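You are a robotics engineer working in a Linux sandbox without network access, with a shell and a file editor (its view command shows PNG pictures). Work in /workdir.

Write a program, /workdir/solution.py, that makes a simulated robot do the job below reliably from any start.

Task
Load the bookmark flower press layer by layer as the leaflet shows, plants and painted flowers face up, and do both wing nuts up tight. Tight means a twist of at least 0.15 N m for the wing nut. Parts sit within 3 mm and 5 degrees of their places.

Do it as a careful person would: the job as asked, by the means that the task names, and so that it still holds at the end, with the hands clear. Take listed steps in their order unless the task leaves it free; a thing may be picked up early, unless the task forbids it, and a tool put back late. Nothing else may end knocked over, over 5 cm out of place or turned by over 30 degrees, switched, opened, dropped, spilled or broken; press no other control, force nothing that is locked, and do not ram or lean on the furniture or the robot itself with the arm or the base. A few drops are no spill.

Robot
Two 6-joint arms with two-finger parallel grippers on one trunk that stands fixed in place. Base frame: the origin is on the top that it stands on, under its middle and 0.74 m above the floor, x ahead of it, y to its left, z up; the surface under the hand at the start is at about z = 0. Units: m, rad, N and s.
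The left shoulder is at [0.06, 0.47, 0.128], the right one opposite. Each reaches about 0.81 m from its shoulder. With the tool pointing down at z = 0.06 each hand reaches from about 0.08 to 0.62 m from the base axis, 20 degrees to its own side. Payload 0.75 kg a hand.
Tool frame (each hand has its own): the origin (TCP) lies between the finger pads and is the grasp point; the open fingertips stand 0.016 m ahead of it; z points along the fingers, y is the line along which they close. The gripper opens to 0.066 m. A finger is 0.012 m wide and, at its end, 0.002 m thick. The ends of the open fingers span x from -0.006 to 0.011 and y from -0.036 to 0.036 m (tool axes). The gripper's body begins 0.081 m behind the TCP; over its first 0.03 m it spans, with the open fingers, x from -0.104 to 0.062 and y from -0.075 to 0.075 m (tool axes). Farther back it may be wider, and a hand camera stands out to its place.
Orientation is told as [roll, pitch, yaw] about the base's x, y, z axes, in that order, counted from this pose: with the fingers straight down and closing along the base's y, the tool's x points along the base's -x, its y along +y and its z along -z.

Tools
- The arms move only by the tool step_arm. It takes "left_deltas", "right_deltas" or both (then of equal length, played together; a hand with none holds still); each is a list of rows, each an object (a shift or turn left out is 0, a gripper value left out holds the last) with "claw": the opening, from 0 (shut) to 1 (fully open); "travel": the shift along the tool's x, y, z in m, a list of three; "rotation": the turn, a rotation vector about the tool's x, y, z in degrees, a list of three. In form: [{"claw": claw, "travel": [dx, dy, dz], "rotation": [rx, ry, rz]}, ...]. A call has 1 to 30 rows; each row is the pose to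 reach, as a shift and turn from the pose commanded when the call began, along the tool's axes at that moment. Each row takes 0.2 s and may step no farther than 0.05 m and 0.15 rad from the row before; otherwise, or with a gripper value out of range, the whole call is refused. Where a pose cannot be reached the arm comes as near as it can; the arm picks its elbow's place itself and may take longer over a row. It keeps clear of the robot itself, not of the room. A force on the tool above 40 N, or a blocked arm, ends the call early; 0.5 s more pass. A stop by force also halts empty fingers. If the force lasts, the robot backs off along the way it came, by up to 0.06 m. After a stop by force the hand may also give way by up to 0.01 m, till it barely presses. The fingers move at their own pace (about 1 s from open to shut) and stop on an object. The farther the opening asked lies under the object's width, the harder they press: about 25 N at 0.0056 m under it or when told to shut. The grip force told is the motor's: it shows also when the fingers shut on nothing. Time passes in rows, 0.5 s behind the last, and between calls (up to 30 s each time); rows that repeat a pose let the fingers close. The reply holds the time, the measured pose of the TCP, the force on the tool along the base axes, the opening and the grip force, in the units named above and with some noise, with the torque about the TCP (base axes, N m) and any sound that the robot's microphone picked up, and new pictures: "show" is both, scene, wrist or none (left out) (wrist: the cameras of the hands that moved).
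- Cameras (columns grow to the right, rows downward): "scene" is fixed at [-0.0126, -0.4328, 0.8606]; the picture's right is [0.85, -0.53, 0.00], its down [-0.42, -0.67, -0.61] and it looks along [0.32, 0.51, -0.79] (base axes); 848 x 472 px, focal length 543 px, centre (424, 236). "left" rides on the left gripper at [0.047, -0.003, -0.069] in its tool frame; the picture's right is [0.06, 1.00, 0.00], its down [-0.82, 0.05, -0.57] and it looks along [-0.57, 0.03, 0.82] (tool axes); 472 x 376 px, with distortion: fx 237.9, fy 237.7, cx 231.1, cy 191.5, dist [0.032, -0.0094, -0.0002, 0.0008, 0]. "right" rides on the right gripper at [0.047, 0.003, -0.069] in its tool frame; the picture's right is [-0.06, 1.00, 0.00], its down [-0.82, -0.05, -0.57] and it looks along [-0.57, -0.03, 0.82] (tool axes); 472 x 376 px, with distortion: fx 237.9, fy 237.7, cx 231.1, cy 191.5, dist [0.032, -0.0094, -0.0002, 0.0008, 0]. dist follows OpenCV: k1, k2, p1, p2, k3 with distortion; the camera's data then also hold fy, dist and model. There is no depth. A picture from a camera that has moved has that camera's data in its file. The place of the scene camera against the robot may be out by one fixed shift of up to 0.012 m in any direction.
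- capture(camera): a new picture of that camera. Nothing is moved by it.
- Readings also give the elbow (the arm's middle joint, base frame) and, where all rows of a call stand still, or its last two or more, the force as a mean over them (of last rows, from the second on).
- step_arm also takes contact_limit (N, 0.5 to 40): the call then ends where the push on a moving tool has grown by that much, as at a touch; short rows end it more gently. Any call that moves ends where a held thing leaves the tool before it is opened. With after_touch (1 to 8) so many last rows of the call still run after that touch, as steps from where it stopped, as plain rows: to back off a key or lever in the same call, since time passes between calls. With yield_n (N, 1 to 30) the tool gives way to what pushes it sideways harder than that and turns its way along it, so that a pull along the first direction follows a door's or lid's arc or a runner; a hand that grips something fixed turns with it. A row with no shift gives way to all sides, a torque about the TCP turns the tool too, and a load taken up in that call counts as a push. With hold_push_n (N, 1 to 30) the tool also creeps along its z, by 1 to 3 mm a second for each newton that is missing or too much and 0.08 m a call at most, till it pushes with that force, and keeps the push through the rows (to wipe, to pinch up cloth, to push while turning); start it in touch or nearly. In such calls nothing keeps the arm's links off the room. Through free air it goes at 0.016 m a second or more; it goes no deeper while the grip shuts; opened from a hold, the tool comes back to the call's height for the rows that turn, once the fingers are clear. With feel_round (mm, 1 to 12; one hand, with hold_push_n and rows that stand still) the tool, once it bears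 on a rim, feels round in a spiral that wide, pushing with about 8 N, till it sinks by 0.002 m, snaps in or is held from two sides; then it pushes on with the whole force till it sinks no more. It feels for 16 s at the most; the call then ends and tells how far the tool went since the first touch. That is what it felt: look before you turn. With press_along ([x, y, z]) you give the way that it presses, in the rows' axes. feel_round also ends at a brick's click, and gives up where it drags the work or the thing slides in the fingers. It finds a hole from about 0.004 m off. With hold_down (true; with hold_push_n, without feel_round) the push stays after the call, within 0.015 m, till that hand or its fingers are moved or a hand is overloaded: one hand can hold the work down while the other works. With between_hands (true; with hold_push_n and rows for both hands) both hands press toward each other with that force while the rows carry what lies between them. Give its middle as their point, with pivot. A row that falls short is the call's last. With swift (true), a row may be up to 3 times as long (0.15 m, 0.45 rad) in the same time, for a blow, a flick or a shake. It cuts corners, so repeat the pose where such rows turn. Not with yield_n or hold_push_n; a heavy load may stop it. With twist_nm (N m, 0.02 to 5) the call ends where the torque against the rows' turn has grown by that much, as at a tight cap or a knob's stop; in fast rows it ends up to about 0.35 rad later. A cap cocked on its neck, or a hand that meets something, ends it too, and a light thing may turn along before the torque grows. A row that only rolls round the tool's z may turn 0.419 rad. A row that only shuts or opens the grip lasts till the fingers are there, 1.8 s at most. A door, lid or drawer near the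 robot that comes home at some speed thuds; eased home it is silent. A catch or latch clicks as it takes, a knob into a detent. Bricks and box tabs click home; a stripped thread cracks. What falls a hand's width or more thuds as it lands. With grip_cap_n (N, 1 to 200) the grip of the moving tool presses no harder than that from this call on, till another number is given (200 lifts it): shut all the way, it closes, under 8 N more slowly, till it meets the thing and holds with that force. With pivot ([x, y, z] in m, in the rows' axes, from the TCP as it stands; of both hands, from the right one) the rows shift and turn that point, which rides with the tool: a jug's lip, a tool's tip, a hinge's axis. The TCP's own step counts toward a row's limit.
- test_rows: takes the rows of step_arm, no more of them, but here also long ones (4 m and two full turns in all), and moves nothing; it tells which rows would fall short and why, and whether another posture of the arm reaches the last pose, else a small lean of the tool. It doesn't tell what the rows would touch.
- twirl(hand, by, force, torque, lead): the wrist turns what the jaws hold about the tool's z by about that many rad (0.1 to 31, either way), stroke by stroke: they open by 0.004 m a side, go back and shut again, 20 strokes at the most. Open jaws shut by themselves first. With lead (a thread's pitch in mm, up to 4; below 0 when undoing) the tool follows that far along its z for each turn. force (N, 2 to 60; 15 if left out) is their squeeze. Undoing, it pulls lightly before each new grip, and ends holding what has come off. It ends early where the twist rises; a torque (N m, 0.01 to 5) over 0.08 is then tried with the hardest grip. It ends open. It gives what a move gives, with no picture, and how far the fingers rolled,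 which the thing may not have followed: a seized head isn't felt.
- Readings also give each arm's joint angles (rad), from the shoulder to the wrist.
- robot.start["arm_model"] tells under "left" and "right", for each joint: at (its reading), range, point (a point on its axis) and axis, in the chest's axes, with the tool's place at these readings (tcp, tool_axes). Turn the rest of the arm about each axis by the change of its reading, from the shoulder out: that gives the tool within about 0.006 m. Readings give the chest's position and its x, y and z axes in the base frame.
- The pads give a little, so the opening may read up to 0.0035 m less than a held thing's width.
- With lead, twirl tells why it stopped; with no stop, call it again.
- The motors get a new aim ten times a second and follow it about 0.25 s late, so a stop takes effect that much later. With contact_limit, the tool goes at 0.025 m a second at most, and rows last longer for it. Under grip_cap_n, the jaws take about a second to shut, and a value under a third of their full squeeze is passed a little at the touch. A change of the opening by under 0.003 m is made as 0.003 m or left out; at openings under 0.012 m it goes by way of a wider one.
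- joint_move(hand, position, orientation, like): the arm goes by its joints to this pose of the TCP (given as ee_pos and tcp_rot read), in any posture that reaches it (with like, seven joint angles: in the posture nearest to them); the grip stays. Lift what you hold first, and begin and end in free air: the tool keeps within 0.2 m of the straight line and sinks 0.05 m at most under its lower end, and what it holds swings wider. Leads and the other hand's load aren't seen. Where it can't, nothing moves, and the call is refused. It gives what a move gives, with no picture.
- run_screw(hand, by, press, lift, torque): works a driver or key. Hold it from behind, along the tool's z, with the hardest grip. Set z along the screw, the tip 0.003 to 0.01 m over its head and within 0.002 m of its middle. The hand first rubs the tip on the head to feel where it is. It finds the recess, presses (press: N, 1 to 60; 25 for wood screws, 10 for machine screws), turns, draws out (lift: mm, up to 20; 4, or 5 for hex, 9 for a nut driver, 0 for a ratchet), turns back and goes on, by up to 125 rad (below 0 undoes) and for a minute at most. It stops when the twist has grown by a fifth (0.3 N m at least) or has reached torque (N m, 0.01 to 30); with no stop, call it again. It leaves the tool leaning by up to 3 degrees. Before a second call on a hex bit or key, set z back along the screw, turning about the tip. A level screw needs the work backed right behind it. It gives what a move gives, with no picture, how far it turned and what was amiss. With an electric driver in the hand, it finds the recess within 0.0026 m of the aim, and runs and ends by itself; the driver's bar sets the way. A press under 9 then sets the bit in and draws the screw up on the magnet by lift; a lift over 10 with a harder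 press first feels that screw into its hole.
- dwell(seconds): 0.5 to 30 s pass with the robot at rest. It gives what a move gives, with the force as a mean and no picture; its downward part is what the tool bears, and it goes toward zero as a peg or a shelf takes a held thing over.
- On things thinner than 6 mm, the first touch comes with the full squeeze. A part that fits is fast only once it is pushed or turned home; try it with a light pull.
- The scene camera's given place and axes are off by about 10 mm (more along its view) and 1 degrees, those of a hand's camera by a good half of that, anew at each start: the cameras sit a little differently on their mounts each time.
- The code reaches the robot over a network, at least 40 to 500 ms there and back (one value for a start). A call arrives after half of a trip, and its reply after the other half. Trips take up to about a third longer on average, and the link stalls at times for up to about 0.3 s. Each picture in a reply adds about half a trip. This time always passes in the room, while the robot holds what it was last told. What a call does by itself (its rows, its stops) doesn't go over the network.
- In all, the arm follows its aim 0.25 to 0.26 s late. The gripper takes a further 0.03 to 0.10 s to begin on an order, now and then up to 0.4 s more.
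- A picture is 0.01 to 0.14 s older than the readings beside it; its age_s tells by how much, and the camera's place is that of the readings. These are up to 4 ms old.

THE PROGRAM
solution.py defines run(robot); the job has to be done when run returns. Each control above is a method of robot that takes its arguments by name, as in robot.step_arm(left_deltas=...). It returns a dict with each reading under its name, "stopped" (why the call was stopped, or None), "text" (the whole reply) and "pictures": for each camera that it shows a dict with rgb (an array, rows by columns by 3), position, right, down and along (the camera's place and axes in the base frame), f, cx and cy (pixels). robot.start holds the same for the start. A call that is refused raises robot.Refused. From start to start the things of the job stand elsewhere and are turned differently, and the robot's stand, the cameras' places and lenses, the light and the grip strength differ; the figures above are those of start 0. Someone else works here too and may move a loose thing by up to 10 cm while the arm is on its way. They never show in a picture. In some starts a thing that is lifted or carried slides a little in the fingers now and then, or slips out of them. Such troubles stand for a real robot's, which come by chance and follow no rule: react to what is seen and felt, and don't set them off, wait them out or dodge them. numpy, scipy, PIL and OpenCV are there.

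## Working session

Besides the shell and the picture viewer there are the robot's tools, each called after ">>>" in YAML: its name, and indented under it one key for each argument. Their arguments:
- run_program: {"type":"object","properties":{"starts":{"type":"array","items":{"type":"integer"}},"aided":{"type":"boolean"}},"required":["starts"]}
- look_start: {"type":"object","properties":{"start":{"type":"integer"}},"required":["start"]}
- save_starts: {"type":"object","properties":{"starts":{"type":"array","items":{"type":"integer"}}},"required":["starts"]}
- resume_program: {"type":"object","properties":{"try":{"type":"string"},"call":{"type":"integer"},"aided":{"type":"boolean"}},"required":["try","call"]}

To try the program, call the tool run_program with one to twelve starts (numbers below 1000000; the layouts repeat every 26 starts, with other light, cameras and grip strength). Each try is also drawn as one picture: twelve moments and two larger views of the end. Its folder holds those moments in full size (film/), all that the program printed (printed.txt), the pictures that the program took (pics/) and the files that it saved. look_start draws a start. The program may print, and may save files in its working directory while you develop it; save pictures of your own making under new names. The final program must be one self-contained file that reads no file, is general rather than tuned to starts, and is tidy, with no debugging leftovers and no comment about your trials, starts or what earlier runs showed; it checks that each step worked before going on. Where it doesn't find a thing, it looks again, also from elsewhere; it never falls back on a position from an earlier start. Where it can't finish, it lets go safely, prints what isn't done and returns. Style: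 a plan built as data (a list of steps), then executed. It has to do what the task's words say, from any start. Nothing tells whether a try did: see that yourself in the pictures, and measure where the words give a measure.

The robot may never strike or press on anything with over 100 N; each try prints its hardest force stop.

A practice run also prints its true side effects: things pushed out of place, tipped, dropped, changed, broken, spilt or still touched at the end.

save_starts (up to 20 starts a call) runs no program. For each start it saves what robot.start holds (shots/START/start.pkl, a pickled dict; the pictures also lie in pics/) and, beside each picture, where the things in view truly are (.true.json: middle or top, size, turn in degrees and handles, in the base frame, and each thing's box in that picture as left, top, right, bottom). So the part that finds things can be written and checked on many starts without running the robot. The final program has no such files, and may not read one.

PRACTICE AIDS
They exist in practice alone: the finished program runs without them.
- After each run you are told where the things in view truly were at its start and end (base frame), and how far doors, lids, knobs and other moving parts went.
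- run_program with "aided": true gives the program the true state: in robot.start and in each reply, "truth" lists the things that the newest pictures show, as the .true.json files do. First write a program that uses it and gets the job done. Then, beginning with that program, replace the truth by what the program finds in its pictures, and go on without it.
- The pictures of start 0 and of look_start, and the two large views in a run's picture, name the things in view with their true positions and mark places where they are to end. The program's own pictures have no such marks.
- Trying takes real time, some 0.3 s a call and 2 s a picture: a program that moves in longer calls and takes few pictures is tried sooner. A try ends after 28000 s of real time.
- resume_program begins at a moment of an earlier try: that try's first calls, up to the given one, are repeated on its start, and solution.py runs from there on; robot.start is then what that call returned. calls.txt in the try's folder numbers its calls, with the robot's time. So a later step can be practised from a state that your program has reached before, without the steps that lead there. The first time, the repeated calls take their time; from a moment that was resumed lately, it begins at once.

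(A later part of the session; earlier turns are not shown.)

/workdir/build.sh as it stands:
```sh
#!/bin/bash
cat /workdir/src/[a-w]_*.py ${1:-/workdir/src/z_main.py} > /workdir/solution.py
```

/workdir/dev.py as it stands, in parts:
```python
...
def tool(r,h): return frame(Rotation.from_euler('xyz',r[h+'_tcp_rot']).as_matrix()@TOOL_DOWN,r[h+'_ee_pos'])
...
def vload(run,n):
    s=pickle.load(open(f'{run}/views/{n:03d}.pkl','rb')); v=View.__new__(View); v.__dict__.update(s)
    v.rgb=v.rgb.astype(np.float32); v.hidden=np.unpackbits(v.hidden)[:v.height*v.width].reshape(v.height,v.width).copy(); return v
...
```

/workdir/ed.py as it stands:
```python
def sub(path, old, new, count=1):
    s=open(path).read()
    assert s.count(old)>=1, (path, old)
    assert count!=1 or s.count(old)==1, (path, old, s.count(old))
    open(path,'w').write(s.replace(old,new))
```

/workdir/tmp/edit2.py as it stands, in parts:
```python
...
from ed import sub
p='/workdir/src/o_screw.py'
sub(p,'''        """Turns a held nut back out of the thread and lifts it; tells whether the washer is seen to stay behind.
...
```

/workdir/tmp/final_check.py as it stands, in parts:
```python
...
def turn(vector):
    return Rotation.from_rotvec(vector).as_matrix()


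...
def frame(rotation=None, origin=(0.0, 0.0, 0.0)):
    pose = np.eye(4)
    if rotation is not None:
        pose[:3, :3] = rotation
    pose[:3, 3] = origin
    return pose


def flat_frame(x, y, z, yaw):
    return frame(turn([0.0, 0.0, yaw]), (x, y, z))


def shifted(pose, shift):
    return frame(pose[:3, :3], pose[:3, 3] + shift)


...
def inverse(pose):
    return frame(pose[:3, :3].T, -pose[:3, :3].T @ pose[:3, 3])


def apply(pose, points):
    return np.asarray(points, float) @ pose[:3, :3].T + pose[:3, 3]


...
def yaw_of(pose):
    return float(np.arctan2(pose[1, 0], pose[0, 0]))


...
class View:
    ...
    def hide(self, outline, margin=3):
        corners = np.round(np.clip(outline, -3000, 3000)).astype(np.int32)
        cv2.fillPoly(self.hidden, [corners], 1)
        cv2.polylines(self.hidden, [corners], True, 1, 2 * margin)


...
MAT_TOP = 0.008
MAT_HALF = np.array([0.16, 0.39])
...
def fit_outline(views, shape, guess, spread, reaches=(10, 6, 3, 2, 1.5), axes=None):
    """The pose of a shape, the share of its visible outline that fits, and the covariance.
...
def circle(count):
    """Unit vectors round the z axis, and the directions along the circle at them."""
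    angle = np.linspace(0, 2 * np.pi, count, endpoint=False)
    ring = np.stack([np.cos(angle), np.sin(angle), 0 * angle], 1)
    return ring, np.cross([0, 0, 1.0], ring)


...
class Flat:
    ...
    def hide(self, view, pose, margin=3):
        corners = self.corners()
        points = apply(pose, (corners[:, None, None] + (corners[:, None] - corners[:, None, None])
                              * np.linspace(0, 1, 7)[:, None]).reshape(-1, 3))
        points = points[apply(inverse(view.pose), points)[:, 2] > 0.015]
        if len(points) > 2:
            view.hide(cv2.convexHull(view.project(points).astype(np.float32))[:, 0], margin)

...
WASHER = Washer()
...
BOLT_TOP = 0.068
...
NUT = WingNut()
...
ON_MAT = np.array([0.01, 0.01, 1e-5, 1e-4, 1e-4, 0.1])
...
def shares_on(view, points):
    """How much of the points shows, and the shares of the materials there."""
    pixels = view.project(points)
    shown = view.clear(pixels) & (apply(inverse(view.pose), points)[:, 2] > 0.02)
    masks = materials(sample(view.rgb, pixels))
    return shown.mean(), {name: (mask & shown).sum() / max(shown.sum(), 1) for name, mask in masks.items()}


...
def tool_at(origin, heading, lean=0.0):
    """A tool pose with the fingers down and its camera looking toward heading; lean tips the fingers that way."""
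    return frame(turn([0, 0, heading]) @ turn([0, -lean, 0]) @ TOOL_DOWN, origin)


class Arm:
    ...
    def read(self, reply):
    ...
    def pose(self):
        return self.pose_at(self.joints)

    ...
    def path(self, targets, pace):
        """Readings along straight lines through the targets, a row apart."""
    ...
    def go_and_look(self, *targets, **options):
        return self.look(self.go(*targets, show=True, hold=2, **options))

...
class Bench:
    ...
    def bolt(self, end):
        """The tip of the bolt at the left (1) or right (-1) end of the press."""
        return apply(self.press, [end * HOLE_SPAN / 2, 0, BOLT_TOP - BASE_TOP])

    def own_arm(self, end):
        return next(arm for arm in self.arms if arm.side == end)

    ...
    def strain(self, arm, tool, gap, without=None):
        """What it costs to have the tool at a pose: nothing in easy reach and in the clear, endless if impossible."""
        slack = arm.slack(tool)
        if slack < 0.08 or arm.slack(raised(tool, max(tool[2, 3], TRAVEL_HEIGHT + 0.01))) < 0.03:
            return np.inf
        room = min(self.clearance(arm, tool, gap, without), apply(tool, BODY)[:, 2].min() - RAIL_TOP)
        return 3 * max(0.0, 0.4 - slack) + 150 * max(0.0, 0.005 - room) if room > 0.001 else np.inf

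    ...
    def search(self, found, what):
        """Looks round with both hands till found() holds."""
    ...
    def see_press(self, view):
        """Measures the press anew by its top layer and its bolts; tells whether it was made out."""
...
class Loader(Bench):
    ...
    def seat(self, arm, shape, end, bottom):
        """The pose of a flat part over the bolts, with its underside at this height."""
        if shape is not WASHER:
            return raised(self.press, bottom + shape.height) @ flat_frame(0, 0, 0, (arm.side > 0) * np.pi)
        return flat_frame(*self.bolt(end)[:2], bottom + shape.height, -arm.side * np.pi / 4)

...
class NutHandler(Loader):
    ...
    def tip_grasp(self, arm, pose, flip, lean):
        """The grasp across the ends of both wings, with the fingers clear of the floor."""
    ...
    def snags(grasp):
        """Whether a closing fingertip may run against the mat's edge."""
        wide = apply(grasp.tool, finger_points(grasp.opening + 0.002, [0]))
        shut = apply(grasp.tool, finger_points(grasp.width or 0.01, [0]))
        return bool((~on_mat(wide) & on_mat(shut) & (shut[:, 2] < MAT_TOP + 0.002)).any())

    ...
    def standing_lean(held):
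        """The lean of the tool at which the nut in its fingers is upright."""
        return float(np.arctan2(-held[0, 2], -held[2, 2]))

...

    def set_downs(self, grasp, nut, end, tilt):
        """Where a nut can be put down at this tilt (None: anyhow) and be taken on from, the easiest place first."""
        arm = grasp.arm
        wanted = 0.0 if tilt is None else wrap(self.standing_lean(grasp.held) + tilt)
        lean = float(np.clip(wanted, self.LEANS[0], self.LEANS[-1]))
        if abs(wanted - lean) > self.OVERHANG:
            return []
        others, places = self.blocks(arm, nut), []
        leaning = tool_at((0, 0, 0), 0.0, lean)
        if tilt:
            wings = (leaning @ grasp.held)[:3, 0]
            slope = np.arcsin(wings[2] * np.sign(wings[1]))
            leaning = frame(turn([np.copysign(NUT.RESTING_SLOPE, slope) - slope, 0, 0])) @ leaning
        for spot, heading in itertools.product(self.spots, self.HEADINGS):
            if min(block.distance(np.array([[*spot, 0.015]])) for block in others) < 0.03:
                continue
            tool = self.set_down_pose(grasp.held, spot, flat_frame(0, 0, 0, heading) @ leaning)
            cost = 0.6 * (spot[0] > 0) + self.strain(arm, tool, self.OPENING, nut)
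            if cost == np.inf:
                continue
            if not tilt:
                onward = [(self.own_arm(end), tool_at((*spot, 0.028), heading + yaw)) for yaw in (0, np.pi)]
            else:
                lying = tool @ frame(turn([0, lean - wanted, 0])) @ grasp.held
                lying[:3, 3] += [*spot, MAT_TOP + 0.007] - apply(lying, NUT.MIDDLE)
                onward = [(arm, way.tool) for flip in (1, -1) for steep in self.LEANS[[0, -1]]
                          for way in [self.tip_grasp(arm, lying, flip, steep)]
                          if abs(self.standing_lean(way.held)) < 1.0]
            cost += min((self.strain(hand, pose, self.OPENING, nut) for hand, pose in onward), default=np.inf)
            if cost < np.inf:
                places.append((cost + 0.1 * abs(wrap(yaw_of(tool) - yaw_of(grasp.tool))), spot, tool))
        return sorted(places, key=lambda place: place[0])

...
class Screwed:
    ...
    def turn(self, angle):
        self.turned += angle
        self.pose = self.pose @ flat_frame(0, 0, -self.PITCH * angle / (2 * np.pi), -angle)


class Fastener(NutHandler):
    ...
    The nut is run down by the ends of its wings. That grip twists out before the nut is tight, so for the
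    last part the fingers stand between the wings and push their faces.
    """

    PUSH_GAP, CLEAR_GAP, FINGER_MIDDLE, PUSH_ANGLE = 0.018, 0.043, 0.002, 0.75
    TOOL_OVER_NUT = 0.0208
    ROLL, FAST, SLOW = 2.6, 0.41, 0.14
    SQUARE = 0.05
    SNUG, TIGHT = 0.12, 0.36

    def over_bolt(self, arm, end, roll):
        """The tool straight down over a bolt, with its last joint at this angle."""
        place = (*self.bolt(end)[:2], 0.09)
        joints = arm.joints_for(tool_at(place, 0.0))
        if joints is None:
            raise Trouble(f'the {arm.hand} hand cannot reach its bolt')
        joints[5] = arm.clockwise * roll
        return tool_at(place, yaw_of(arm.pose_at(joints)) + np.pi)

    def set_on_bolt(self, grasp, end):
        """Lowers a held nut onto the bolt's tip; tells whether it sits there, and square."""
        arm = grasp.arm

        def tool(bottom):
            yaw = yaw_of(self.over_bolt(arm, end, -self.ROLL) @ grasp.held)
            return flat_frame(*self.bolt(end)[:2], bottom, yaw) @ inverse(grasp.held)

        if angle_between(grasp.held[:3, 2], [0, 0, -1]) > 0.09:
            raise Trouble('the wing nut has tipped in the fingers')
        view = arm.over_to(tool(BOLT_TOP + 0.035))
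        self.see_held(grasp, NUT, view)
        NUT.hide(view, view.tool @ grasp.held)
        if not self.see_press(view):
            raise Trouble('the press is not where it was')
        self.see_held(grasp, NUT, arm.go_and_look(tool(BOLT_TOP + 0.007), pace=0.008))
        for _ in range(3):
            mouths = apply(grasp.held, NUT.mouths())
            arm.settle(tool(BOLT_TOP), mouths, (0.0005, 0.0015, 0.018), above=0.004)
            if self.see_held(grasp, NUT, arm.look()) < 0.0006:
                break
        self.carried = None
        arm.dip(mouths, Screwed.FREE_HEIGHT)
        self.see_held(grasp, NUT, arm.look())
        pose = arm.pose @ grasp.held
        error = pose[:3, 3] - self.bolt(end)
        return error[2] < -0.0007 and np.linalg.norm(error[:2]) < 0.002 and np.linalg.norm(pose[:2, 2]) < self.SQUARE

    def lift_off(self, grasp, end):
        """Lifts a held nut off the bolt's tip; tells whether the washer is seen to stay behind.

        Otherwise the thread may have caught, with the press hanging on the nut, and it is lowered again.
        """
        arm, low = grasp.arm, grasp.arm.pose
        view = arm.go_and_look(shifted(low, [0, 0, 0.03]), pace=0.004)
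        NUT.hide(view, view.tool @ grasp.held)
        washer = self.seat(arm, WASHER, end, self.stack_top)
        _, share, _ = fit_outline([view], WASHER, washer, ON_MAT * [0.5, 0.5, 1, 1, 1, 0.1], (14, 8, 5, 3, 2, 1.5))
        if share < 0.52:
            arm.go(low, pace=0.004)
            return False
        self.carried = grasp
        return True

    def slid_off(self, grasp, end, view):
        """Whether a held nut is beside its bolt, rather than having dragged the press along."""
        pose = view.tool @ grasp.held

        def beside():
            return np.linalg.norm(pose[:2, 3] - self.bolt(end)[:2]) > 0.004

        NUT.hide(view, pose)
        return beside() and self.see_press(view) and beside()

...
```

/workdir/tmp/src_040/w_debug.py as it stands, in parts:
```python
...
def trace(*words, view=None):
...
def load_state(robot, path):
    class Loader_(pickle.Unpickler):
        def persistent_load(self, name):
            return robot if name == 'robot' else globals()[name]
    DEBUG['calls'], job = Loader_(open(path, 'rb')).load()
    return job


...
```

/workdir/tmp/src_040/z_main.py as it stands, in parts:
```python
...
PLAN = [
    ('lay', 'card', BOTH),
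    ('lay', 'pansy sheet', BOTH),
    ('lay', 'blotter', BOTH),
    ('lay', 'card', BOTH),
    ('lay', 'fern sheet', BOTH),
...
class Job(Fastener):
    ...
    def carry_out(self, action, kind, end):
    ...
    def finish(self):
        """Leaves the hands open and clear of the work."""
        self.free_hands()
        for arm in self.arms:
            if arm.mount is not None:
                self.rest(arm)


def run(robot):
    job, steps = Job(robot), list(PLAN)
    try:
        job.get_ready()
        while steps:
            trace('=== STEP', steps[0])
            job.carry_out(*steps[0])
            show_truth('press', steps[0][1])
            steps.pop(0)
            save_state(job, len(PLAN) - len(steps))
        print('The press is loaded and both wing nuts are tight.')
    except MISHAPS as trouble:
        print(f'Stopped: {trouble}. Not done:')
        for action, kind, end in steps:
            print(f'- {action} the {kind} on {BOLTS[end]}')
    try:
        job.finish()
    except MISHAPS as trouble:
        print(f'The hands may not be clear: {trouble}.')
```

```bash
cd /workdir && grep -n "MAT_HALF =\|MAT_HALF," src/*.py | head -3; cat > tmp/edit3.py <<'EOF'
from ed import sub
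p='/workdir/src/o_screw.py'
sub(p,'''        view = arm.go_and_look(shifted(low, [0, 0, 0.03]), pace=0.004)
        NUT.hide(view, view.tool @ grasp.held)
        washer = self.seat(arm, WASHER, end, self.stack_top)
        _, share, _ = fit_outline([view], WASHER, washer, ON_MAT * [0.5, 0.5, 1, 1, 1, 0.1], (14, 8, 5, 3, 2, 1.5))
        trace('lift off', '%.2f' % share)
        if share < 0.52:
''','''        view = arm.go_and_look(shifted(low, [0, 0, 0.035]), pace=0.004)
        nut, washer = view.tool @ grasp.held, self.seat(arm, WASHER, end, self.stack_top)
        NUT.hide(view, nut)
        WASHER.hide(view, flat_frame(*nut[:2, 3], (washer + view.tool - low)[2, 3], 0.0), 4)
        face = np.vstack([radius * circle(24)[0] for radius in (0.004, 0.006, 0.008)])
        steel = shares_on(view, apply(washer, face))[1]['steel']
        trace('lift off', '%.2f' % shares_on(view, apply(washer, face))[0], '%.2f' % steel)
        if steel < 0.25:
''')
sub(p,'''        """Whether a held nut is beside its bolt, rather than having dragged the press along."""''',
'''        """Whether a held nut may be beside its bolt, rather than having dragged the press along."""''')
sub(p,'''        return beside() and self.see_press(view) and beside()''','''        return beside() and (not self.see_press(view) or beside())''')
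p='/workdir/src/n_nuts.py'
sub(p,'''            cost = 0.6 * (spot[0] > 0) + self.strain(arm, tool, self.OPENING, nut)
            if cost == np.inf:
                continue
            if not tilt:
                onward = [(self.own_arm(end), tool_at((*spot, 0.028), heading + yaw)) for yaw in (0, np.pi)]
            else:
                lying = tool @ frame(turn([0, lean - wanted, 0])) @ grasp.held
                lying[:3, 3] += [*spot, MAT_TOP + 0.007] - apply(lying, NUT.MIDDLE)
                onward = [(arm, way.tool) for flip in (1, -1) for steep in self.LEANS[[0, -1]]
                          for way in [self.tip_grasp(arm, lying, flip, steep)]
                          if abs(self.standing_lean(way.held)) < 1.0]
            cost += min((self.strain(hand, pose, self.OPENING, nut) for hand, pose in onward), default=np.inf)
''','''            cost = 0.6 * (spot[0] > 0) + self.strain(arm, tool, self.OPENING, nut)
            if cost == np.inf:
                continue
            if tilt == 0:
                cost += min(self.strain(self.own_arm(end), tool_at((*spot, 0.028), heading + yaw), self.OPENING, nut)
                            for yaw in (0, np.pi))
            else:
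                lying = tool @ frame(turn([0, lean - wanted, 0])) @ grasp.held
                lying[:3, 3] += [*spot, MAT_TOP + 0.007] - apply(lying, NUT.MIDDLE)
                cost += min(self.standing_up_cost(arm, lying, nut), 1.5 if tilt is None else np.inf)
                cost += 0.25 * (spot[0] < 0.035 - MAT_HALF[0])
''')
sub(p,'''    def set_downs(self, grasp, nut, end, tilt):''','''    def standing_up_cost(self, arm, lying, nut):
        """What it costs an arm to take a nut that lies at this pose in such a way that it can be stood up."""
        ways = [self.tip_grasp(arm, lying, flip, lean) for flip in (1, -1) for lean in self.LEANS[[0, -1]]]
        return min((self.strain(arm, way.tool, self.OPENING, nut) + self.snags(way)
                    for way in ways if abs(self.standing_lean(way.held)) < 1.0), default=np.inf)

    def set_downs(self, grasp, nut, end, tilt):''')
EOF
python tmp/edit3.py; python final.py tmp/final_check.py; grep -h "STATE 9" runs/040_start20[589]/trace.txt; for s in 200 201 202 203 204 205 206 207 208 209 210 211; do echo $s $(grep -h " plan \|STEP ('fasten" runs/040_start$s/trace.txt | sed -E 's/.*STEP.*/|/; s/.* plan ([0-9.]+) ([-0-9.None]{1,4}).*/\2(\1)/' | tr '\n' ' '); done
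```

```text
src/c_grid.py:6:MAT_HALF = np.array([0.16, 0.39])
never used lay
never used fasten
undefined set() 2624 lines
c217 t419 STATE 9 saved at call 217
c222 t372 STATE 9 saved at call 222
c223 t461 STATE 9 saved at call 223
200 | None(1.65) 0(0.92) | None(1.65) 0(0.94) None(2.20) 0(0.56)
201 | 0(0.86) | 0(0.37)
202 | 0(0.53) None(1.73) 1.57(0.94) 0(0.50) | None(1.95) 1.57(1.13) 0(0.49)
203 | |
204 | 0(0.63) 0(0.93) | 1.57(1.05) 0(0.75)
205 | 0(0.65) 0(1.41) | None(1.82) 1.57(0.91) 0(0.75)
206 | 0(0.52) | None(1.93) None(1.79) 0(0.65)
207 | 0(0.42) | 1.57(0.98) 0(0.50)
208 | 0(0.36) -1.5(1.15) 1.57(0.95) 0(0.75) | 1.57(0.95) 1.57(0.95) 1.57(1.06) 0(0.75)
209 | None(1.74) None(1.84) None(1.71) None(1.63) None(1.62) None(1.62) None(1.69) None(1.66) 0(1.24) | None(2.00) 0(0.47)
210 | None(2.87) -1.5(1.00) 0(0.77) | None(1.63) None(1.90) 0(0.34) -1.5(1.07) 0(0.76)
211 | 1.57(1.06) 0(0.63) | 1.57(1.28) 0(0.76)
```

```bash
cd /workdir && python - <<'EOF'
s=open('/workdir/src/z_main.py').read()
a=s.index('def run(robot):')
s=s[:a]+'''def run(robot):
    import glob, re
    best = None
    for run in glob.glob('/workdir/runs/04*'):
        if not os.path.exists(run + '/trace.txt') or not os.path.exists(run + '/calls.txt'):
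            continue
        times = {int(l.split()[0]): float(l.split()[1]) for l in open(run + '/calls.txt') if l[:1].isdigit()}
        for label, call in re.findall(r'STATE (\\d+) saved at call (\\d+)', open(run + '/trace.txt').read()):
            if int(call) in times:
                job = None
                miss = abs(times[int(call)] - robot.start['time'])
                if miss < 3:
                    job = load_state(robot, f'{run}/state_{label}.pkl')
                    miss = sum(np.abs(arm.told[:3, 3] - robot.start[arm.hand + '_ee_pos']).sum() for arm in job.arms)
                    if best is None or miss < best[0]:
                        best = (miss, run, int(label))
    print(best)
    job = load_state(robot, f'{best[1]}/state_{best[2]}.pkl')
    for step in PLAN[best[2]:]:
        trace('=== STEP', step)
        job.carry_out(*step)
    job.finish()
'''
open('/workdir/exp/t_go.py','w').write(s)
EOF
./build.sh exp/t_go.py; grep -h "STATE 9" runs/040_start2{02,10}/trace.txt
```

```text
c206 t378 STATE 9 saved at call 206
c211 t384 STATE 9 saved at call 211
```

>>> resume_program:
  try: "040_start209"
  call: 223

```text
start 209: the program ran to its end; ended at 1428 s after 373 calls; force stops 0; side effects: none; picture: runs/041_start209/film.png
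truly, at the start (base frame, m): corrugated card middle [0.275, 0.24, 0.019], turned -90.0 degrees; pansy sheet middle [0.37, -0.27, 0.019], turned -90.0 degrees; pink blotter middle [0.465, 0.24, 0.019], turned -90.0 degrees; corrugated card middle [0.465, -0.27, 0.019], turned -90.0 degrees; fern sheet middle [0.37, 0.24, 0.019], turned -90.0 degrees; pink blotter middle [0.275, -0.27, 0.019], turned -90.0 degrees; painted top board middle [0.47, -0.015, 0.014], turned -90.0 degrees; washer middle [0.26, 0.01, 0.018], turned -90.0 degrees; washer middle [0.26, -0.04, 0.018], turned -90.0 degrees; wing nut middle [0.207, 0.109, 0.009], turned -148.0 degrees; wing nut middle [0.215, -0.049, 0.015], turned -152.0 degrees; press base middle [0.36, -0.015, 0.038], turned -90.0 degrees; blue project board middle [0.375, -0.015, 0.009], turned -90.0 degrees; leaflet middle [0.635, -0.015, 0.133], turned -90.0 degrees
truly, at the end (base frame, m): corrugated card middle [0.365, -0.013, 0.025], turned -94.0 degrees; pansy sheet middle [0.365, -0.014, 0.029], turned -94.0 degrees; corrugated card middle [0.364, -0.013, 0.037], turned -95.0 degrees; pink blotter middle [0.365, -0.013, 0.033], turned -94.0 degrees; painted top board middle [0.365, -0.014, 0.053], turned -94.0 degrees; washer middle [0.371, 0.069, 0.059], turned -136.0 degrees; washer middle [0.358, -0.097, 0.059], turned -48.0 degrees; wing nut middle [0.371, 0.069, 0.069], turned 31.0 degrees; wing nut middle [0.357, -0.096, 0.069], turned 133.0 degrees; pink t-shirt middle [0.311, -0.557, 0.032], its own corners (two of the hem, then the upper outer ends) [[0.209, -0.584, 0.002], [0.298, -0.599, 0.001], [0.384, -0.629, 0.003], [0.273, -0.464, 0.001]], the middle of its top edge [0.407, -0.523, 0.009], 23%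 lying open; coloured pencil middle [0.631, 0.461, 0.09], turned -160.0 degrees; coloured pencil middle [0.663, 0.447, 0.084], turned -70.0 degrees; press base middle [0.364, -0.013, 0.038], turned -95.0 degrees; pencil pot middle [0.655, 0.47, 0.05], turned -90.0 degrees; blue project board middle [0.375, -0.015, 0.009], turned -90.0 degrees; coloured pencil middle [0.677, 0.478, 0.078], turned 20.0 degrees
(np.float64(0.0006000000000000727), '/workdir/runs/040_start209', 9)
Trouble with the wing nut: the wing nut has tipped in the fingers.
Trouble with the wing nut: the wing nut has tipped in the fingers.
The right wing nut is tight with 0.59 N m.
The left wing nut is tight with 0.52 N m.
```

```bash
cd /workdir; grep "TROUBLE\|STEP\|dipped\|lift off\|started\| plan\|set down\| nut \[" runs/041_start209/trace.txt | cut -c1-170
```

```text
c223 t0 === STEP ('fasten', 'wing nut', -1)
c226 t473 nut [-154.9  -40.1   14.4] axis [-0.468  0.884  0.012] wings [ 0.851  0.454 -0.264] 0.87
c226 t473 plan 1.74 None pinch 0.14
c234 t496 set down (-0.11, 0.08) axis [0.3 1.  0. ] wings [ 0.9 -0.3 -0.3] None 0.07839855709955615
c247 t530 nut [-119.3   80.4   15.4] axis [ 0.533  0.846 -0.004] wings [ 0.811 -0.509  0.287] 0.96
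c247 t530 plan 0.41 0 pinch 0.02
c254 t552 set down (-0.13, 0.065) axis [0.1 0.1 1. ] wings [ 0.3 -1.   0. ] 0 0.04780067627312739
c263 t582 nut [-132.    65.4    8.4] axis [ 0. -0.  1.] wings [-0.3  1.   0. ] 0.82
c293 t0 dipped [-1.4  0.2 -1.6] [100.1  22.3] [-3.8 -4.5  2.9]
c294 t641 lift off 0.71 1.00
c301 t0 dipped [-1.8 -0.7 -3.2] [65.9 26.1] [-6.6 -8.8  0.4]
c302 t654 lift off 0.46 1.00
c302 t654 TROUBLE the wing nut has tipped in the fingers 
c315 t701 nut [-133.6   65.2    8. ] axis [-0.  0.  1.] wings [-0.3  1.  -0. ] 0.90
c335 t0 dipped [-1.2 -0.6 -2. ] [54.4 30.6] [-6.  -7.9  2.3]
c336 t746 lift off 0.56 1.00
c346 t0 dipped [-1.3 -0.4 -1.3] [92.5 39.4] [-7.3 -8.9  3.9]
c347 t765 lift off 0.42 1.00
c347 t765 TROUBLE the wing nut has tipped in the fingers 
c360 t811 nut [-131.5   66.5    8.2] axis [-0.  0.  1.] wings [-0.3  1.  -0. ] 0.92
c374 t0 dipped [-1.3 -0.7 -1.7] [82.8 36.2] [-2.6 -3.5  3.4]
c375 t848 lift off 0.64 1.00
c382 t0 dipped [-0.6  0.4 -2.8] [ -0.5 -10.8] [-3.9 -4.8  1.5]
c383 t864 started [ 0.6 -0.8 -3.3] [-38.9  13.1] [-1.9 -2.9  1.3] 0.007849498260008842
c460 t0 === STEP ('fasten', 'wing nut', 1)
c465 t1078 nut [-167.2  116.3    6.7] axis [-0.461  0.887 -0.013] wings [0.836 0.439 0.328] 0.87
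c465 t1078 plan 2.00 None pinch 0.40
c473 t1104 set down (-0.11, 0.08) axis [-1.  0. -0.] wings [0.  0.9 0.3] None 0.103542613382489
c481 t1133 nut [-111.5   81.1   17.2] axis [-0.824  0.342 -0.452] wings [0.4 0.9 0. ] 0.92
c481 t1133 plan 0.73 0 pinch 0.06
c489 t1159 set down (-0.11, 0.125) axis [-0.499 -0.274  0.822] wings [-0.486  0.874 -0.004] 0 0.09146709070663057
c496 t1187 nut [-103.9  128.7    7.8] axis [ 0. -0.  1.] wings [ 0.485 -0.875 -0.006] 0.93
c511 t0 dipped [ 0.3  0.5 -1.9] [14.7  7.1] [-6.   7.9 -0.1]
c512 t1232 started [ 0.1  0.3 -2.8] [ 1.2 -1. ] [ 0.5 -1.6  4.4] 0.0524341744967957
```

```bash
cd /workdir && cat > tmp/t_f.py <<'EOF'
import re
from dev import *
rows=[]
def vec(s): return np.array(s.split(),float)
for run in sorted(glob.glob('runs/02[345]_*')+glob.glob('runs/03[6789]_*')+glob.glob('runs/04[01]_*')):
    if not os.path.exists(run+'/trace.txt'): continue
    out=[]
    for l in open(run+'/trace.txt'):
        m=re.search(r' v(\d+) look (\w+)',l)
        if m: n=int(m.group(1)); hand=m.group(2)
        m=re.search(r' held \[(.*?)\]',l)
        if m: held=vec(m.group(1))
        m=re.search(r'dipped \[(.*?)\] \[(.*?)\]',l)
        if m:
            try: v=vload(run,n)
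            except Exception: continue
            e,t=vec(m.group(1)),vec(m.group(2))
            R=v.tool[:2,:2]
            et,tt=e[:2]@R,t@R
            rows.append((hand=='left',*et,e[2],*tt,held[4]))
            out.append('%s(x%+.1f y%+.1f z%.1f tx%+.0f ty%+.0f dp%+.0f)'%(hand[0],*et,e[2],*tt,held[4]))
    if out: print(run[5:],*out)
rows=np.array(rows)
for h in (0,1):
    r=rows[rows[:,0]==h]; print(h,len(r),r.mean(0)[1:],r.std(0)[1:],np.median(r,0)[1:])
EOF
python tmp/t_f.py
```

```text
024_start26 r(x-0.9 y-0.1 z-1.1 tx+84 ty-3 dp-61) r(x-1.3 y+0.1 z-1.7 tx+99 ty-4 dp-107) r(x+0.5 y-0.4 z-2.4 tx+15 ty+35 dp+2) l(x-1.0 y+0.6 z-1.6 tx+38 ty-11 dp-29)
024_start31 r(x-0.2 y+0.0 z-2.4 tx+4 ty-5 dp+21) l(x+0.4 y-1.2 z-1.4 tx+6 ty+15 dp+7)
024_start32 r(x-0.8 y-0.1 z-1.3 tx+77 ty-9 dp-58) r(x-1.1 y+0.2 z-1.5 tx+73 ty-8 dp-67) r(x-1.6 y+0.3 z-2.1 tx+2 ty+4 dp-0) l(x+0.2 y-0.6 z-1.2 tx+11 ty+1 dp+3)
024_start33 r(x-0.2 y-0.4 z-1.1 tx-9 ty-5 dp+27) l(x+0.1 y+0.1 z-1.3 tx+5 ty-8 dp+10)
024_start34 r(x+0.5 y-0.3 z-2.0 tx+5 ty-7 dp+15) l(x-0.7 y+0.5 z-1.9 tx+1 ty-1 dp+16)
024_start35 r(x+0.6 y-0.3 z-1.4 tx+0 ty-1 dp+15) l(x+0.0 y-0.7 z-1.3 tx+26 ty-7 dp-17)
024_start37 r(x+1.1 y+0.1 z-1.7 tx+4 ty+2 dp+13) l(x+0.9 y+0.4 z-0.4 tx-61 ty-4 dp+67) l(x+0.4 y-0.1 z-2.0 tx+4 ty-1 dp+3)
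024_start39 r(x+0.0 y-0.1 z-1.1 tx+74 ty-5 dp-56) r(x-0.1 y+0.4 z-2.3 tx-1 ty-5 dp+12) l(x+0.7 y-0.4 z-1.5 tx+1 ty-5 dp-8)
024_start42 r(x+1.4 y-0.4 z-1.2 tx-56 ty+44 dp+69) r(x+1.6 y-1.2 z-1.2 tx-14 ty+3 dp+8) r(x+0.1 y-0.4 z-1.4 tx-19 ty-7 dp+35) l(x-0.1 y+0.3 z-0.8 tx+3 ty-8 dp+0)
024_start44 r(x-0.6 y-0.2 z-2.5 tx+9 ty+2 dp+18) l(x+0.6 y+0.2 z-1.0 tx+3 ty-8 dp+13)
024_start48 r(x+2.2 y-1.1 z-0.9 tx-1 ty+2 dp+2) r(x+2.4 y-1.0 z-1.2 tx-14 ty+3 dp+5) r(x+0.0 y+1.0 z-1.2 tx+16 ty-32 dp-8) l(x+0.4 y+0.2 z-1.3 tx+6 ty-26 dp+2)
036_start174 r(x+0.8 y-0.2 z-1.6 tx+3 ty-6 dp+8) l(x+0.3 y-0.4 z-1.6 tx-7 ty-9 dp+15)
036_start178 r(x-1.5 y+0.1 z-2.9 tx+3 ty+14 dp+10) l(x+0.0 y+0.3 z-1.5 tx+7 ty-12 dp+9)
036_start179 r(x-1.0 y-0.4 z-3.0 tx+2 ty+7 dp-4) l(x+0.5 y-0.7 z-2.2 tx+10 ty+36 dp+3)
037_start179 r(x-1.4 y+0.8 z-1.4 tx+92 ty-32 dp-87) r(x-1.8 y-0.3 z-2.1 tx+94 ty-0 dp-86) r(x-0.6 y-0.3 z-2.5 tx+22 ty-4 dp-10) r(x+0.1 y-0.7 z-2.6 tx+20 ty-6 dp-8) r(x-0.8 y-0.7 z-2.1 tx+27 ty-13 dp-24) r(x-0.7 y-0.6 z-0.6 tx+15 ty-8 dp-1) r(x-0.1 y-0.4 z-2.8 tx-15 ty-3 dp+28) r(x+1.1 y-1.0 z-2.8 tx-5 ty-1 dp+15) r(x+1.0 y-1.1 z-2.7 tx+9 ty+2 dp-4) r(x+0.6 y-1.1 z-1.2 tx-2 ty-18 dp+4) r(x-0.3 y+0.1 z-1.1 tx+39 ty-14 dp-28)
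038_start179 r(x-0.8 y-0.2 z-1.8 tx+19 ty-22 dp-18)
039_start179 r(x-1.2 y-0.1 z-1.8 tx+68 ty+3 dp-47) r(x+0.1 y-1.0 z-0.9 tx-7 ty+15 dp-4) r(x+0.9 y-0.0 z-3.0 tx+10 ty+4 dp+8) r(x-1.0 y-0.0 z-3.7 tx+8 ty-4 dp+19)
040_start200 r(x+0.3 y+0.2 z-1.8 tx+4 ty+3 dp+23) l(x+0.3 y+0.3 z-1.0 tx+2 ty-9 dp+10)
040_start201 r(x-0.3 y+0.3 z-1.4 tx-2 ty-4 dp+18) l(x+0.8 y+0.1 z-1.8 tx-2 ty-14 dp+9)
040_start202 r(x-0.0 y-0.4 z-1.6 tx+4 ty+3 dp+4) l(x-0.2 y+0.4 z-1.4 tx+12 ty-10 dp+15)
040_start203 r(x+0.1 y-0.3 z-1.9 tx+2 ty+10 dp-3) l(x-0.4 y-0.0 z-3.1 tx+7 ty-8 dp+10)
040_start204 r(x+0.8 y-0.8 z-1.9 tx-2 ty+3 dp+11) l(x-0.4 y+0.0 z-1.1 tx+58 ty-15 dp-42) l(x+0.4 y-0.1 z-1.2 tx+10 ty-11 dp-5)
040_start205 r(x+0.5 y-0.3 z-2.0 tx+7 ty+1 dp+15) l(x-0.7 y+0.1 z-1.3 tx+78 ty-11 dp-86) l(x-0.8 y-0.2 z-1.5 tx+50 ty-1 dp-36) l(x-0.4 y+0.6 z-1.4 tx+35 ty-8 dp-24)
040_start206 r(x+0.4 y+0.1 z-1.5 tx+5 ty-1 dp+13) l(x-0.4 y+0.1 z-1.0 tx+55 ty+15 dp-50)
040_start207 r(x-1.5 y-0.4 z-1.4 tx+99 ty-7 dp-74) r(x-0.2 y-0.2 z-2.3 tx+5 ty+0 dp+21) l(x+0.9 y-2.6 z-1.5 tx+0 ty+11 dp-4)
040_start208 r(x-0.6 y-0.3 z-1.0 tx+68 ty-1 dp-47) r(x-0.4 y+0.0 z-1.8 tx-0 ty+9 dp+19) l(x+0.7 y+0.4 z-1.8 tx+5 ty-7 dp+10)
040_start209 r(x-0.6 y-0.2 z-2.3 tx-1 ty+7 dp+18) l(x+1.1 y-0.6 z-0.8 tx+4 ty-10 dp-2)
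040_start210 r(x+0.4 y+0.0 z-1.1 tx+1 ty+1 dp+8) l(x+0.8 y-0.1 z-1.1 tx-0 ty-2 dp+11)
040_start211 r(x+0.6 y-0.3 z-1.8 tx+2 ty+7 dp+18) l(x+0.2 y-0.6 z-1.4 tx+7 ty-8 dp+10)
041_start209 r(x-1.2 y-0.7 z-1.6 tx+101 ty+18 dp-80) r(x-1.9 y-0.1 z-3.2 tx+71 ty+2 dp-70) r(x-1.3 y+0.1 z-2.0 tx+62 ty-7 dp-62) r(x-1.3 y-0.1 z-1.3 tx+100 ty-0 dp-102) r(x-1.5 y+0.1 z-1.7 tx+90 ty-1 dp-73) r(x-0.4 y-0.6 z-2.8 tx-5 ty+10 dp+13) l(x-0.4 y-0.4 z-1.9 tx-5 ty-16 dp+19)
0 59 [ -0.1894  -0.25    -1.8422  23.085   -0.5561 -11.4322] [ 0.9758  0.4498  0.6699 37.9294 11.9132 38.8809] [-0.1756 -0.2357 -1.8     5.0442 -0.5217  3.7   ]
1 31 [ 0.135  -0.134  -1.4298 11.8133 -4.8783 -1.971 ] [ 0.5498  0.6109  0.4832 24.4303 11.0628 26.1503] [ 0.249   0.018  -1.4     5.9795 -8.0287  3.3   ]
```

```bash
cd /workdir && cat > tmp/edit4.py <<'EOF'
from ed import sub
p='/workdir/src/o_screw.py'
sub(p,'''    SNUG, TIGHT = 0.12, 0.36

''','''    SNUG, TIGHT = 0.12, 0.36

    def __init__(self, robot):
        super().__init__(robot)
        self.trims = {arm: -0.0003 for arm in self.arms}

''')
sub(p,'''        """Lowers a held nut onto the bolt's tip; tells whether it sits there, and square."""
        arm = grasp.arm

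        def tool(bottom):
            yaw = yaw_of(self.over_bolt(arm, end, -self.ROLL) @ grasp.held)
            return flat_frame(*self.bolt(end)[:2], bottom, yaw) @ inverse(grasp.held)
''','''        """Lowers a held nut onto the bolt's tip; tells whether it sits there, and square.

        A nut that tips shows on which side the bolt has met it, and the arm's next aim is trimmed that way.
        """
        arm = grasp.arm
        trim = frame(None, (self.trims[arm], 0, 0))

        def tool(bottom):
            yaw = yaw_of(self.over_bolt(arm, end, -self.ROLL) @ grasp.held)
            return flat_frame(*self.bolt(end)[:2], bottom, yaw) @ inverse(grasp.held) @ trim
''')
sub(p,'''        error = pose[:3, 3] - self.bolt(end)
        trace('dipped', error * 1e3, pose[:2, 2] * 1e3, arm.force)
''','''        error, tipped = (pose - tool(BOLT_TOP) @ grasp.held)[:3, 3], pose[:2, 2] @ arm.pose[:2, 0]
        trace('dipped', error * 1e3, pose[:2, 2] * 1e3, arm.force, 'trim %.1f' % (1e3 * self.trims[arm]))
        if abs(tipped) > 0.04:
            self.trims[arm] = np.clip(self.trims[arm] - 0.0005 * np.sign(tipped), -0.0013, 0.0007)
''')
EOF
python tmp/edit4.py; python final.py tmp/final_check.py
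python - <<'EOF'
s=open('/workdir/exp/t_go.py').read()
s=s.replace("    for step in PLAN[best[2]:]:","    job.trims = {arm: -0.0003 for arm in job.arms}\n    for step in PLAN[best[2]:]:")
open('/workdir/exp/t_go.py','w').write(s)
EOF
./build.sh exp/t_go.py
```

```text
never used lay
never used fasten
undefined set() 2634 lines
```

>>> resume_program:
  try: "040_start209"
  call: 223

```text
start 209: the program ran to its end; ended at 1157 s after 259 calls; force stops 0; side effects: none; picture: runs/042_start209/film.png
truly, at the start (base frame, m): corrugated card middle [0.275, 0.24, 0.019], turned -90.0 degrees; pansy sheet middle [0.37, -0.27, 0.019], turned -90.0 degrees; pink blotter middle [0.465, 0.24, 0.019], turned -90.0 degrees; corrugated card middle [0.465, -0.27, 0.019], turned -90.0 degrees; fern sheet middle [0.37, 0.24, 0.019], turned -90.0 degrees; pink blotter middle [0.275, -0.27, 0.019], turned -90.0 degrees; painted top board middle [0.47, -0.015, 0.014], turned -90.0 degrees; washer middle [0.26, 0.01, 0.018], turned -90.0 degrees; washer middle [0.26, -0.04, 0.018], turned -90.0 degrees; wing nut middle [0.207, 0.109, 0.009], turned -148.0 degrees; wing nut middle [0.215, -0.049, 0.015], turned -152.0 degrees; press base middle [0.36, -0.015, 0.038], turned -90.0 degrees; blue project board middle [0.375, -0.015, 0.009], turned -90.0 degrees; leaflet middle [0.635, -0.015, 0.133], turned -90.0 degrees
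truly, at the end (base frame, m): pansy sheet middle [0.363, -0.016, 0.029], turned -91.0 degrees; pink blotter middle [0.363, -0.015, 0.045], turned -91.0 degrees; corrugated card middle [0.363, -0.015, 0.037], turned -92.0 degrees; pink blotter middle [0.364, -0.015, 0.033], turned -92.0 degrees; painted top board middle [0.364, -0.016, 0.053], turned -91.0 degrees; washer middle [0.365, 0.068, 0.059], turned -136.0 degrees; wing nut middle [0.365, 0.068, 0.069], turned 11.0 degrees; wing nut middle [0.362, -0.098, 0.069], turned 148.0 degrees; pink t-shirt middle [0.311, -0.557, 0.032], its own corners (two of the hem, then the upper outer ends) [[0.209, -0.584, 0.002], [0.298, -0.599, 0.001], [0.384, -0.629, 0.003], [0.273, -0.464, 0.001]], the middle of its top edge [0.407, -0.523, 0.009], 23% lying open; coloured pencil middle [0.631, 0.461, 0.09], turned -160.0 degrees; coloured pencil middle [0.663, 0.447, 0.084], turned -70.0 degrees; press base middle [0.364, -0.015, 0.038], turned -91.0 degrees; pencil pot middle [0.655, 0.47, 0.05], turned -90.0 degrees; blue project board middle [0.375, -0.015, 0.009], turned -90.0 degrees; coloured pencil middle [0.677, 0.478, 0.078], turned 20.0 degrees
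(np.float64(0.0006000000000000727), '/workdir/runs/040_start209', 9)
The right wing nut is tight with 0.46 N m.
The left wing nut is tight with 0.74 N m.
```

```bash
cd /workdir && grep "dipped\|lift off\| plan" runs/042_start209/trace.txt | cut -c1-120; for s in 200 202 204 205 206 208 211; do echo "== $s"; grep -v "look\|NOTE\|settle\|noted" runs/040_start$s/trace.txt | grep -B4 "TROUBLE.*\(left the tool\|did not close\)" | cut -c1-150; done
```

```text
c226 t473 plan 1.74 None pinch 0.14
c239 t521 plan 0.53 0 pinch 0.02
c265 t0 dipped [ 0.6  0.4 -1.9] [4.4 0.6] [-2.5 -4.9  0.9] trim -0.3
c352 t815 plan 2.00 None pinch 0.40
c365 t860 plan 0.37 0 pinch 0.06
c392 t0 dipped [ 0.7 -0.1 -1.7] [ 23.6 -50.1] [-3.8  5.6  3.3] trim -0.3
c393 t945 lift off 0.38 1.00
c403 t0 dipped [ 0.1 -0.6 -1.1] [ 3.7 -5.4] [ 0.6 -1.   6.3] trim -0.8
== 200
c372 t784 nut [-121.    47.3   15.5] axis [ 0.1 -1.  -0.1] wings [-1.  -0.  -0.2] 0.73
c372 t784 plan 0.94 0 pinch 0.48
c373 t798 take nut right lean 15 moved [  0.1   0.   -0.2  -5.9 -14.2 -16.6] grip [-0.6 -0.  12. ] 0.22499999999999995
c377 t804 gripped 0.0315 off [-0.5 -0.  -0.1 -8.1 -7.  -1.8]
c378 t806 TROUBLE the right arm stopped: stopped in row 3 (right hand): the held thing left the tool; the commanded pose is now the measured one 
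== 202
c212 t413 take nut left lean -46 moved [-0.7 -0.3  0.8 -7.4  9.  11.6] grip [ 5.1  0.  13.2] 0.30571165104134507
c219 t422 gripped 0.0318 off [ 0.2 -0.7 -0.2 -1.7 -5.4  0.2]
c220 t424 held [ 0.1  0.6 -1.  10.3 -7.7  4.7] 0.71
c220 t424 set down (-0.11, -0.08) axis [ 0.1 -0.   1. ] wings [ 0.3 -1.  -0. ] 0 0.08107803394057785
c221 t434 TROUBLE the left arm stopped: stopped in row 20 (left hand): the held thing left the tool; the commanded pose is now the measured one 
== 204
c222 t499 take nut left lean -38 moved [-0.2 -0.3  0.1  0.4  4.   0.6] grip [ 4.7 -0.  11.8] 0.25298220404205063
c225 t505 gripped 0.0316 off [ 1.  -0.3 -0.1  1.6 -3.9 -4.8]
c226 t507 held [ 0.9  0.7 -1.4 24.5  2.5 -8.7] 0.90
c226 t507 set down (-0.13, -0.065) axis [0.2 0.1 1. ] wings [ 0.711 -0.7   -0.07 ] 0 0.07958128636261491
c227 t512 TROUBLE the left arm stopped: stopped in row 5 (left hand): the held thing left the tool; the commanded pose is now the measured one 
== 205
c220 t432 nut [-73.7 -59.2  15.4] axis [-1.  0. -0.] wings [ 0.   1.  -0.3] 0.86
c220 t432 plan 0.65 0 pinch 0.67
c222 t448 take nut right lean -46 moved [-0.1 -0.2 -0.6 -2.1 11.4 -1.3] grip [ 5.1 -0.  13.2] 0.4
c228 t456 gripped 0.0194 off [ 0.9  0.5  1.2  3.5  2.8 -9.2]
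c228 t456 TROUBLE the fingers did not close on the part 
c229 t458 TROUBLE the left arm stopped: stopped in row 1 (right hand): the held thing left the tool; the commanded pose is now the measured one 
== 206
c331 t0 === STEP ('fasten', 'wing nut', 1)
c336 t638 nut [-172.3  107.5    6.4] axis [ 0.701 -0.712  0.047] wings [0.656 0.67  0.348] 0.89
c336 t638 plan 1.93 None pinch 0.33
c337 t651 take nut left lean 0 moved [-0.3 -0.  -0.2  6.8 -7.2 -2.2] grip [8.5 0.3 9.8] 0.33476893105948163
c343 t659 TROUBLE the left arm stopped: stopped in row 3 (left hand): the held thing left the tool; the commanded pose is now the measured one 
== 208
c470 t999 nut [-229.5 -139.2    6.6] axis [-0.837  0.548  0.002] wings [0.548 0.837 0.009] 0.79
c470 t999 plan 0.95 1.5707963267948966 pinch 0.13
c471 t1009 take nut left lean -15 moved [ 0.1  0.  -0.   1.8  2.5 -0.3] grip [ 4.2  0.  11.4] 0.0
c476 t1016 gripped 0.0325 off [ 0.2  0.6  0.3  3.6 12.1 -6.8]
c477 t1018 TROUBLE the left arm stopped: stopped in row 6 (left hand): the held thing left the tool; the commanded pose is now the measured one 
--
c494 t1075 nut [-237.9 -131.     9.7] axis [-0.722  0.5   -0.478] wings [-0.573 -0.82   0.009] 0.95
c494 t1075 plan 0.95 1.5707963267948966 pinch 0.04
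c495 t1089 take nut right lean -15 moved [-0.1  0.2 -0.1  2.6 -4.2 -6.4] grip [ 5.9  0.  13.4] 0.0
c500 t1096 gripped 0.0325 off [-0.8  0.3 -0.5 10.9  6.1  2. ]
c501 t1098 TROUBLE the right arm stopped: stopped in row 6 (right hand): the held thing left the tool; the commanded pose is now the measured one 
== 211
c107 t182 STATE 4 saved at call 107
c107 t182 === STEP ('lay', 'fern sheet', 0)
c110 t194 grasp fern sheet left [ -5.  255.1  21. ] -89.97103483045164 held [-59.  -0.   7.] cost 1.00
c115 t202 gripped 0.0533 off [-0.  -0.3  0.3 -0.8  4.1 -4.9]
c116 t204 TROUBLE the left arm stopped: stopped in row 6 (left hand): the held thing left the tool; the commanded pose is now the measured one 
--
c167 t304 STATE 6 saved at call 167
c167 t304 === STEP ('lay', 'top board', 0)
c173 t325 grasp top board right [ 85.3 -71.8  20. ] 90.32895316073876 held [-42.   0.   7.] cost 1.00
c182 t336 gripped 0.0573 off [ 0.6  0.6  0.4 -6.5 -2.3 -1.6]
c183 t338 TROUBLE the right arm stopped: stopped in row 6 (right hand): the held thing left the tool; the commanded pose is now the measured one 
```

```bash
cd /workdir && python final.py && cp solution.py tmp/solution_043.py && rm -rf tmp/src_043 && cp -r src tmp/src_043 && grep -n -i "trace\|debug\|truth\|open(\|pickle\|import \|start [0-9]\|trial\|earlier run\|TODO" solution.py; echo; grep -n "#" solution.py | grep -v "^[0-9]*: *# ---"; sed -n 1,40p solution.py
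```

```text
never used lay
never used fasten
undefined set() 2634 lines
8:import copy
9:import itertools
11:import cv2
12:import numpy as np
13:from scipy import ndimage
14:from scipy.spatial.transform import Rotation

1102:# The rails that are part of the mat: x and y of the middle, half the length and half the width.
"""Loads the bookmark flower press and does its wing nuts up.

The hand cameras use the grid of the cutting mat as a ruler, so all poses are in the mat's frame. Parts are
found by colour and measured by fitting their outlines: where they lie, in the fingers, and on the press.
The steps are listed in PLAN, at the end of this file; each is checked, and taken up again after a mishap.
"""

import copy
import itertools

import cv2
import numpy as np
from scipy import ndimage
from scipy.spatial.transform import Rotation


# ---------------------------------------------------------------- geometry

TOOL_DOWN = np.diag([-1.0, 1.0, -1.0])
FULL_GAP = 0.066
TIP = 0.016


def unit(v):
    v = np.asarray(v, float)
    return v / np.maximum(np.linalg.norm(v, axis=-1, keepdims=True), 1e-12)


def turn(vector):
    return Rotation.from_rotvec(vector).as_matrix()


def turn_of(matrix):
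    return Rotation.from_matrix(matrix[:3, :3]).as_rotvec()


def frame(rotation=None, origin=(0.0, 0.0, 0.0)):
    pose = np.eye(4)
    if rotation is not None:
        pose[:3, :3] = rotation
```

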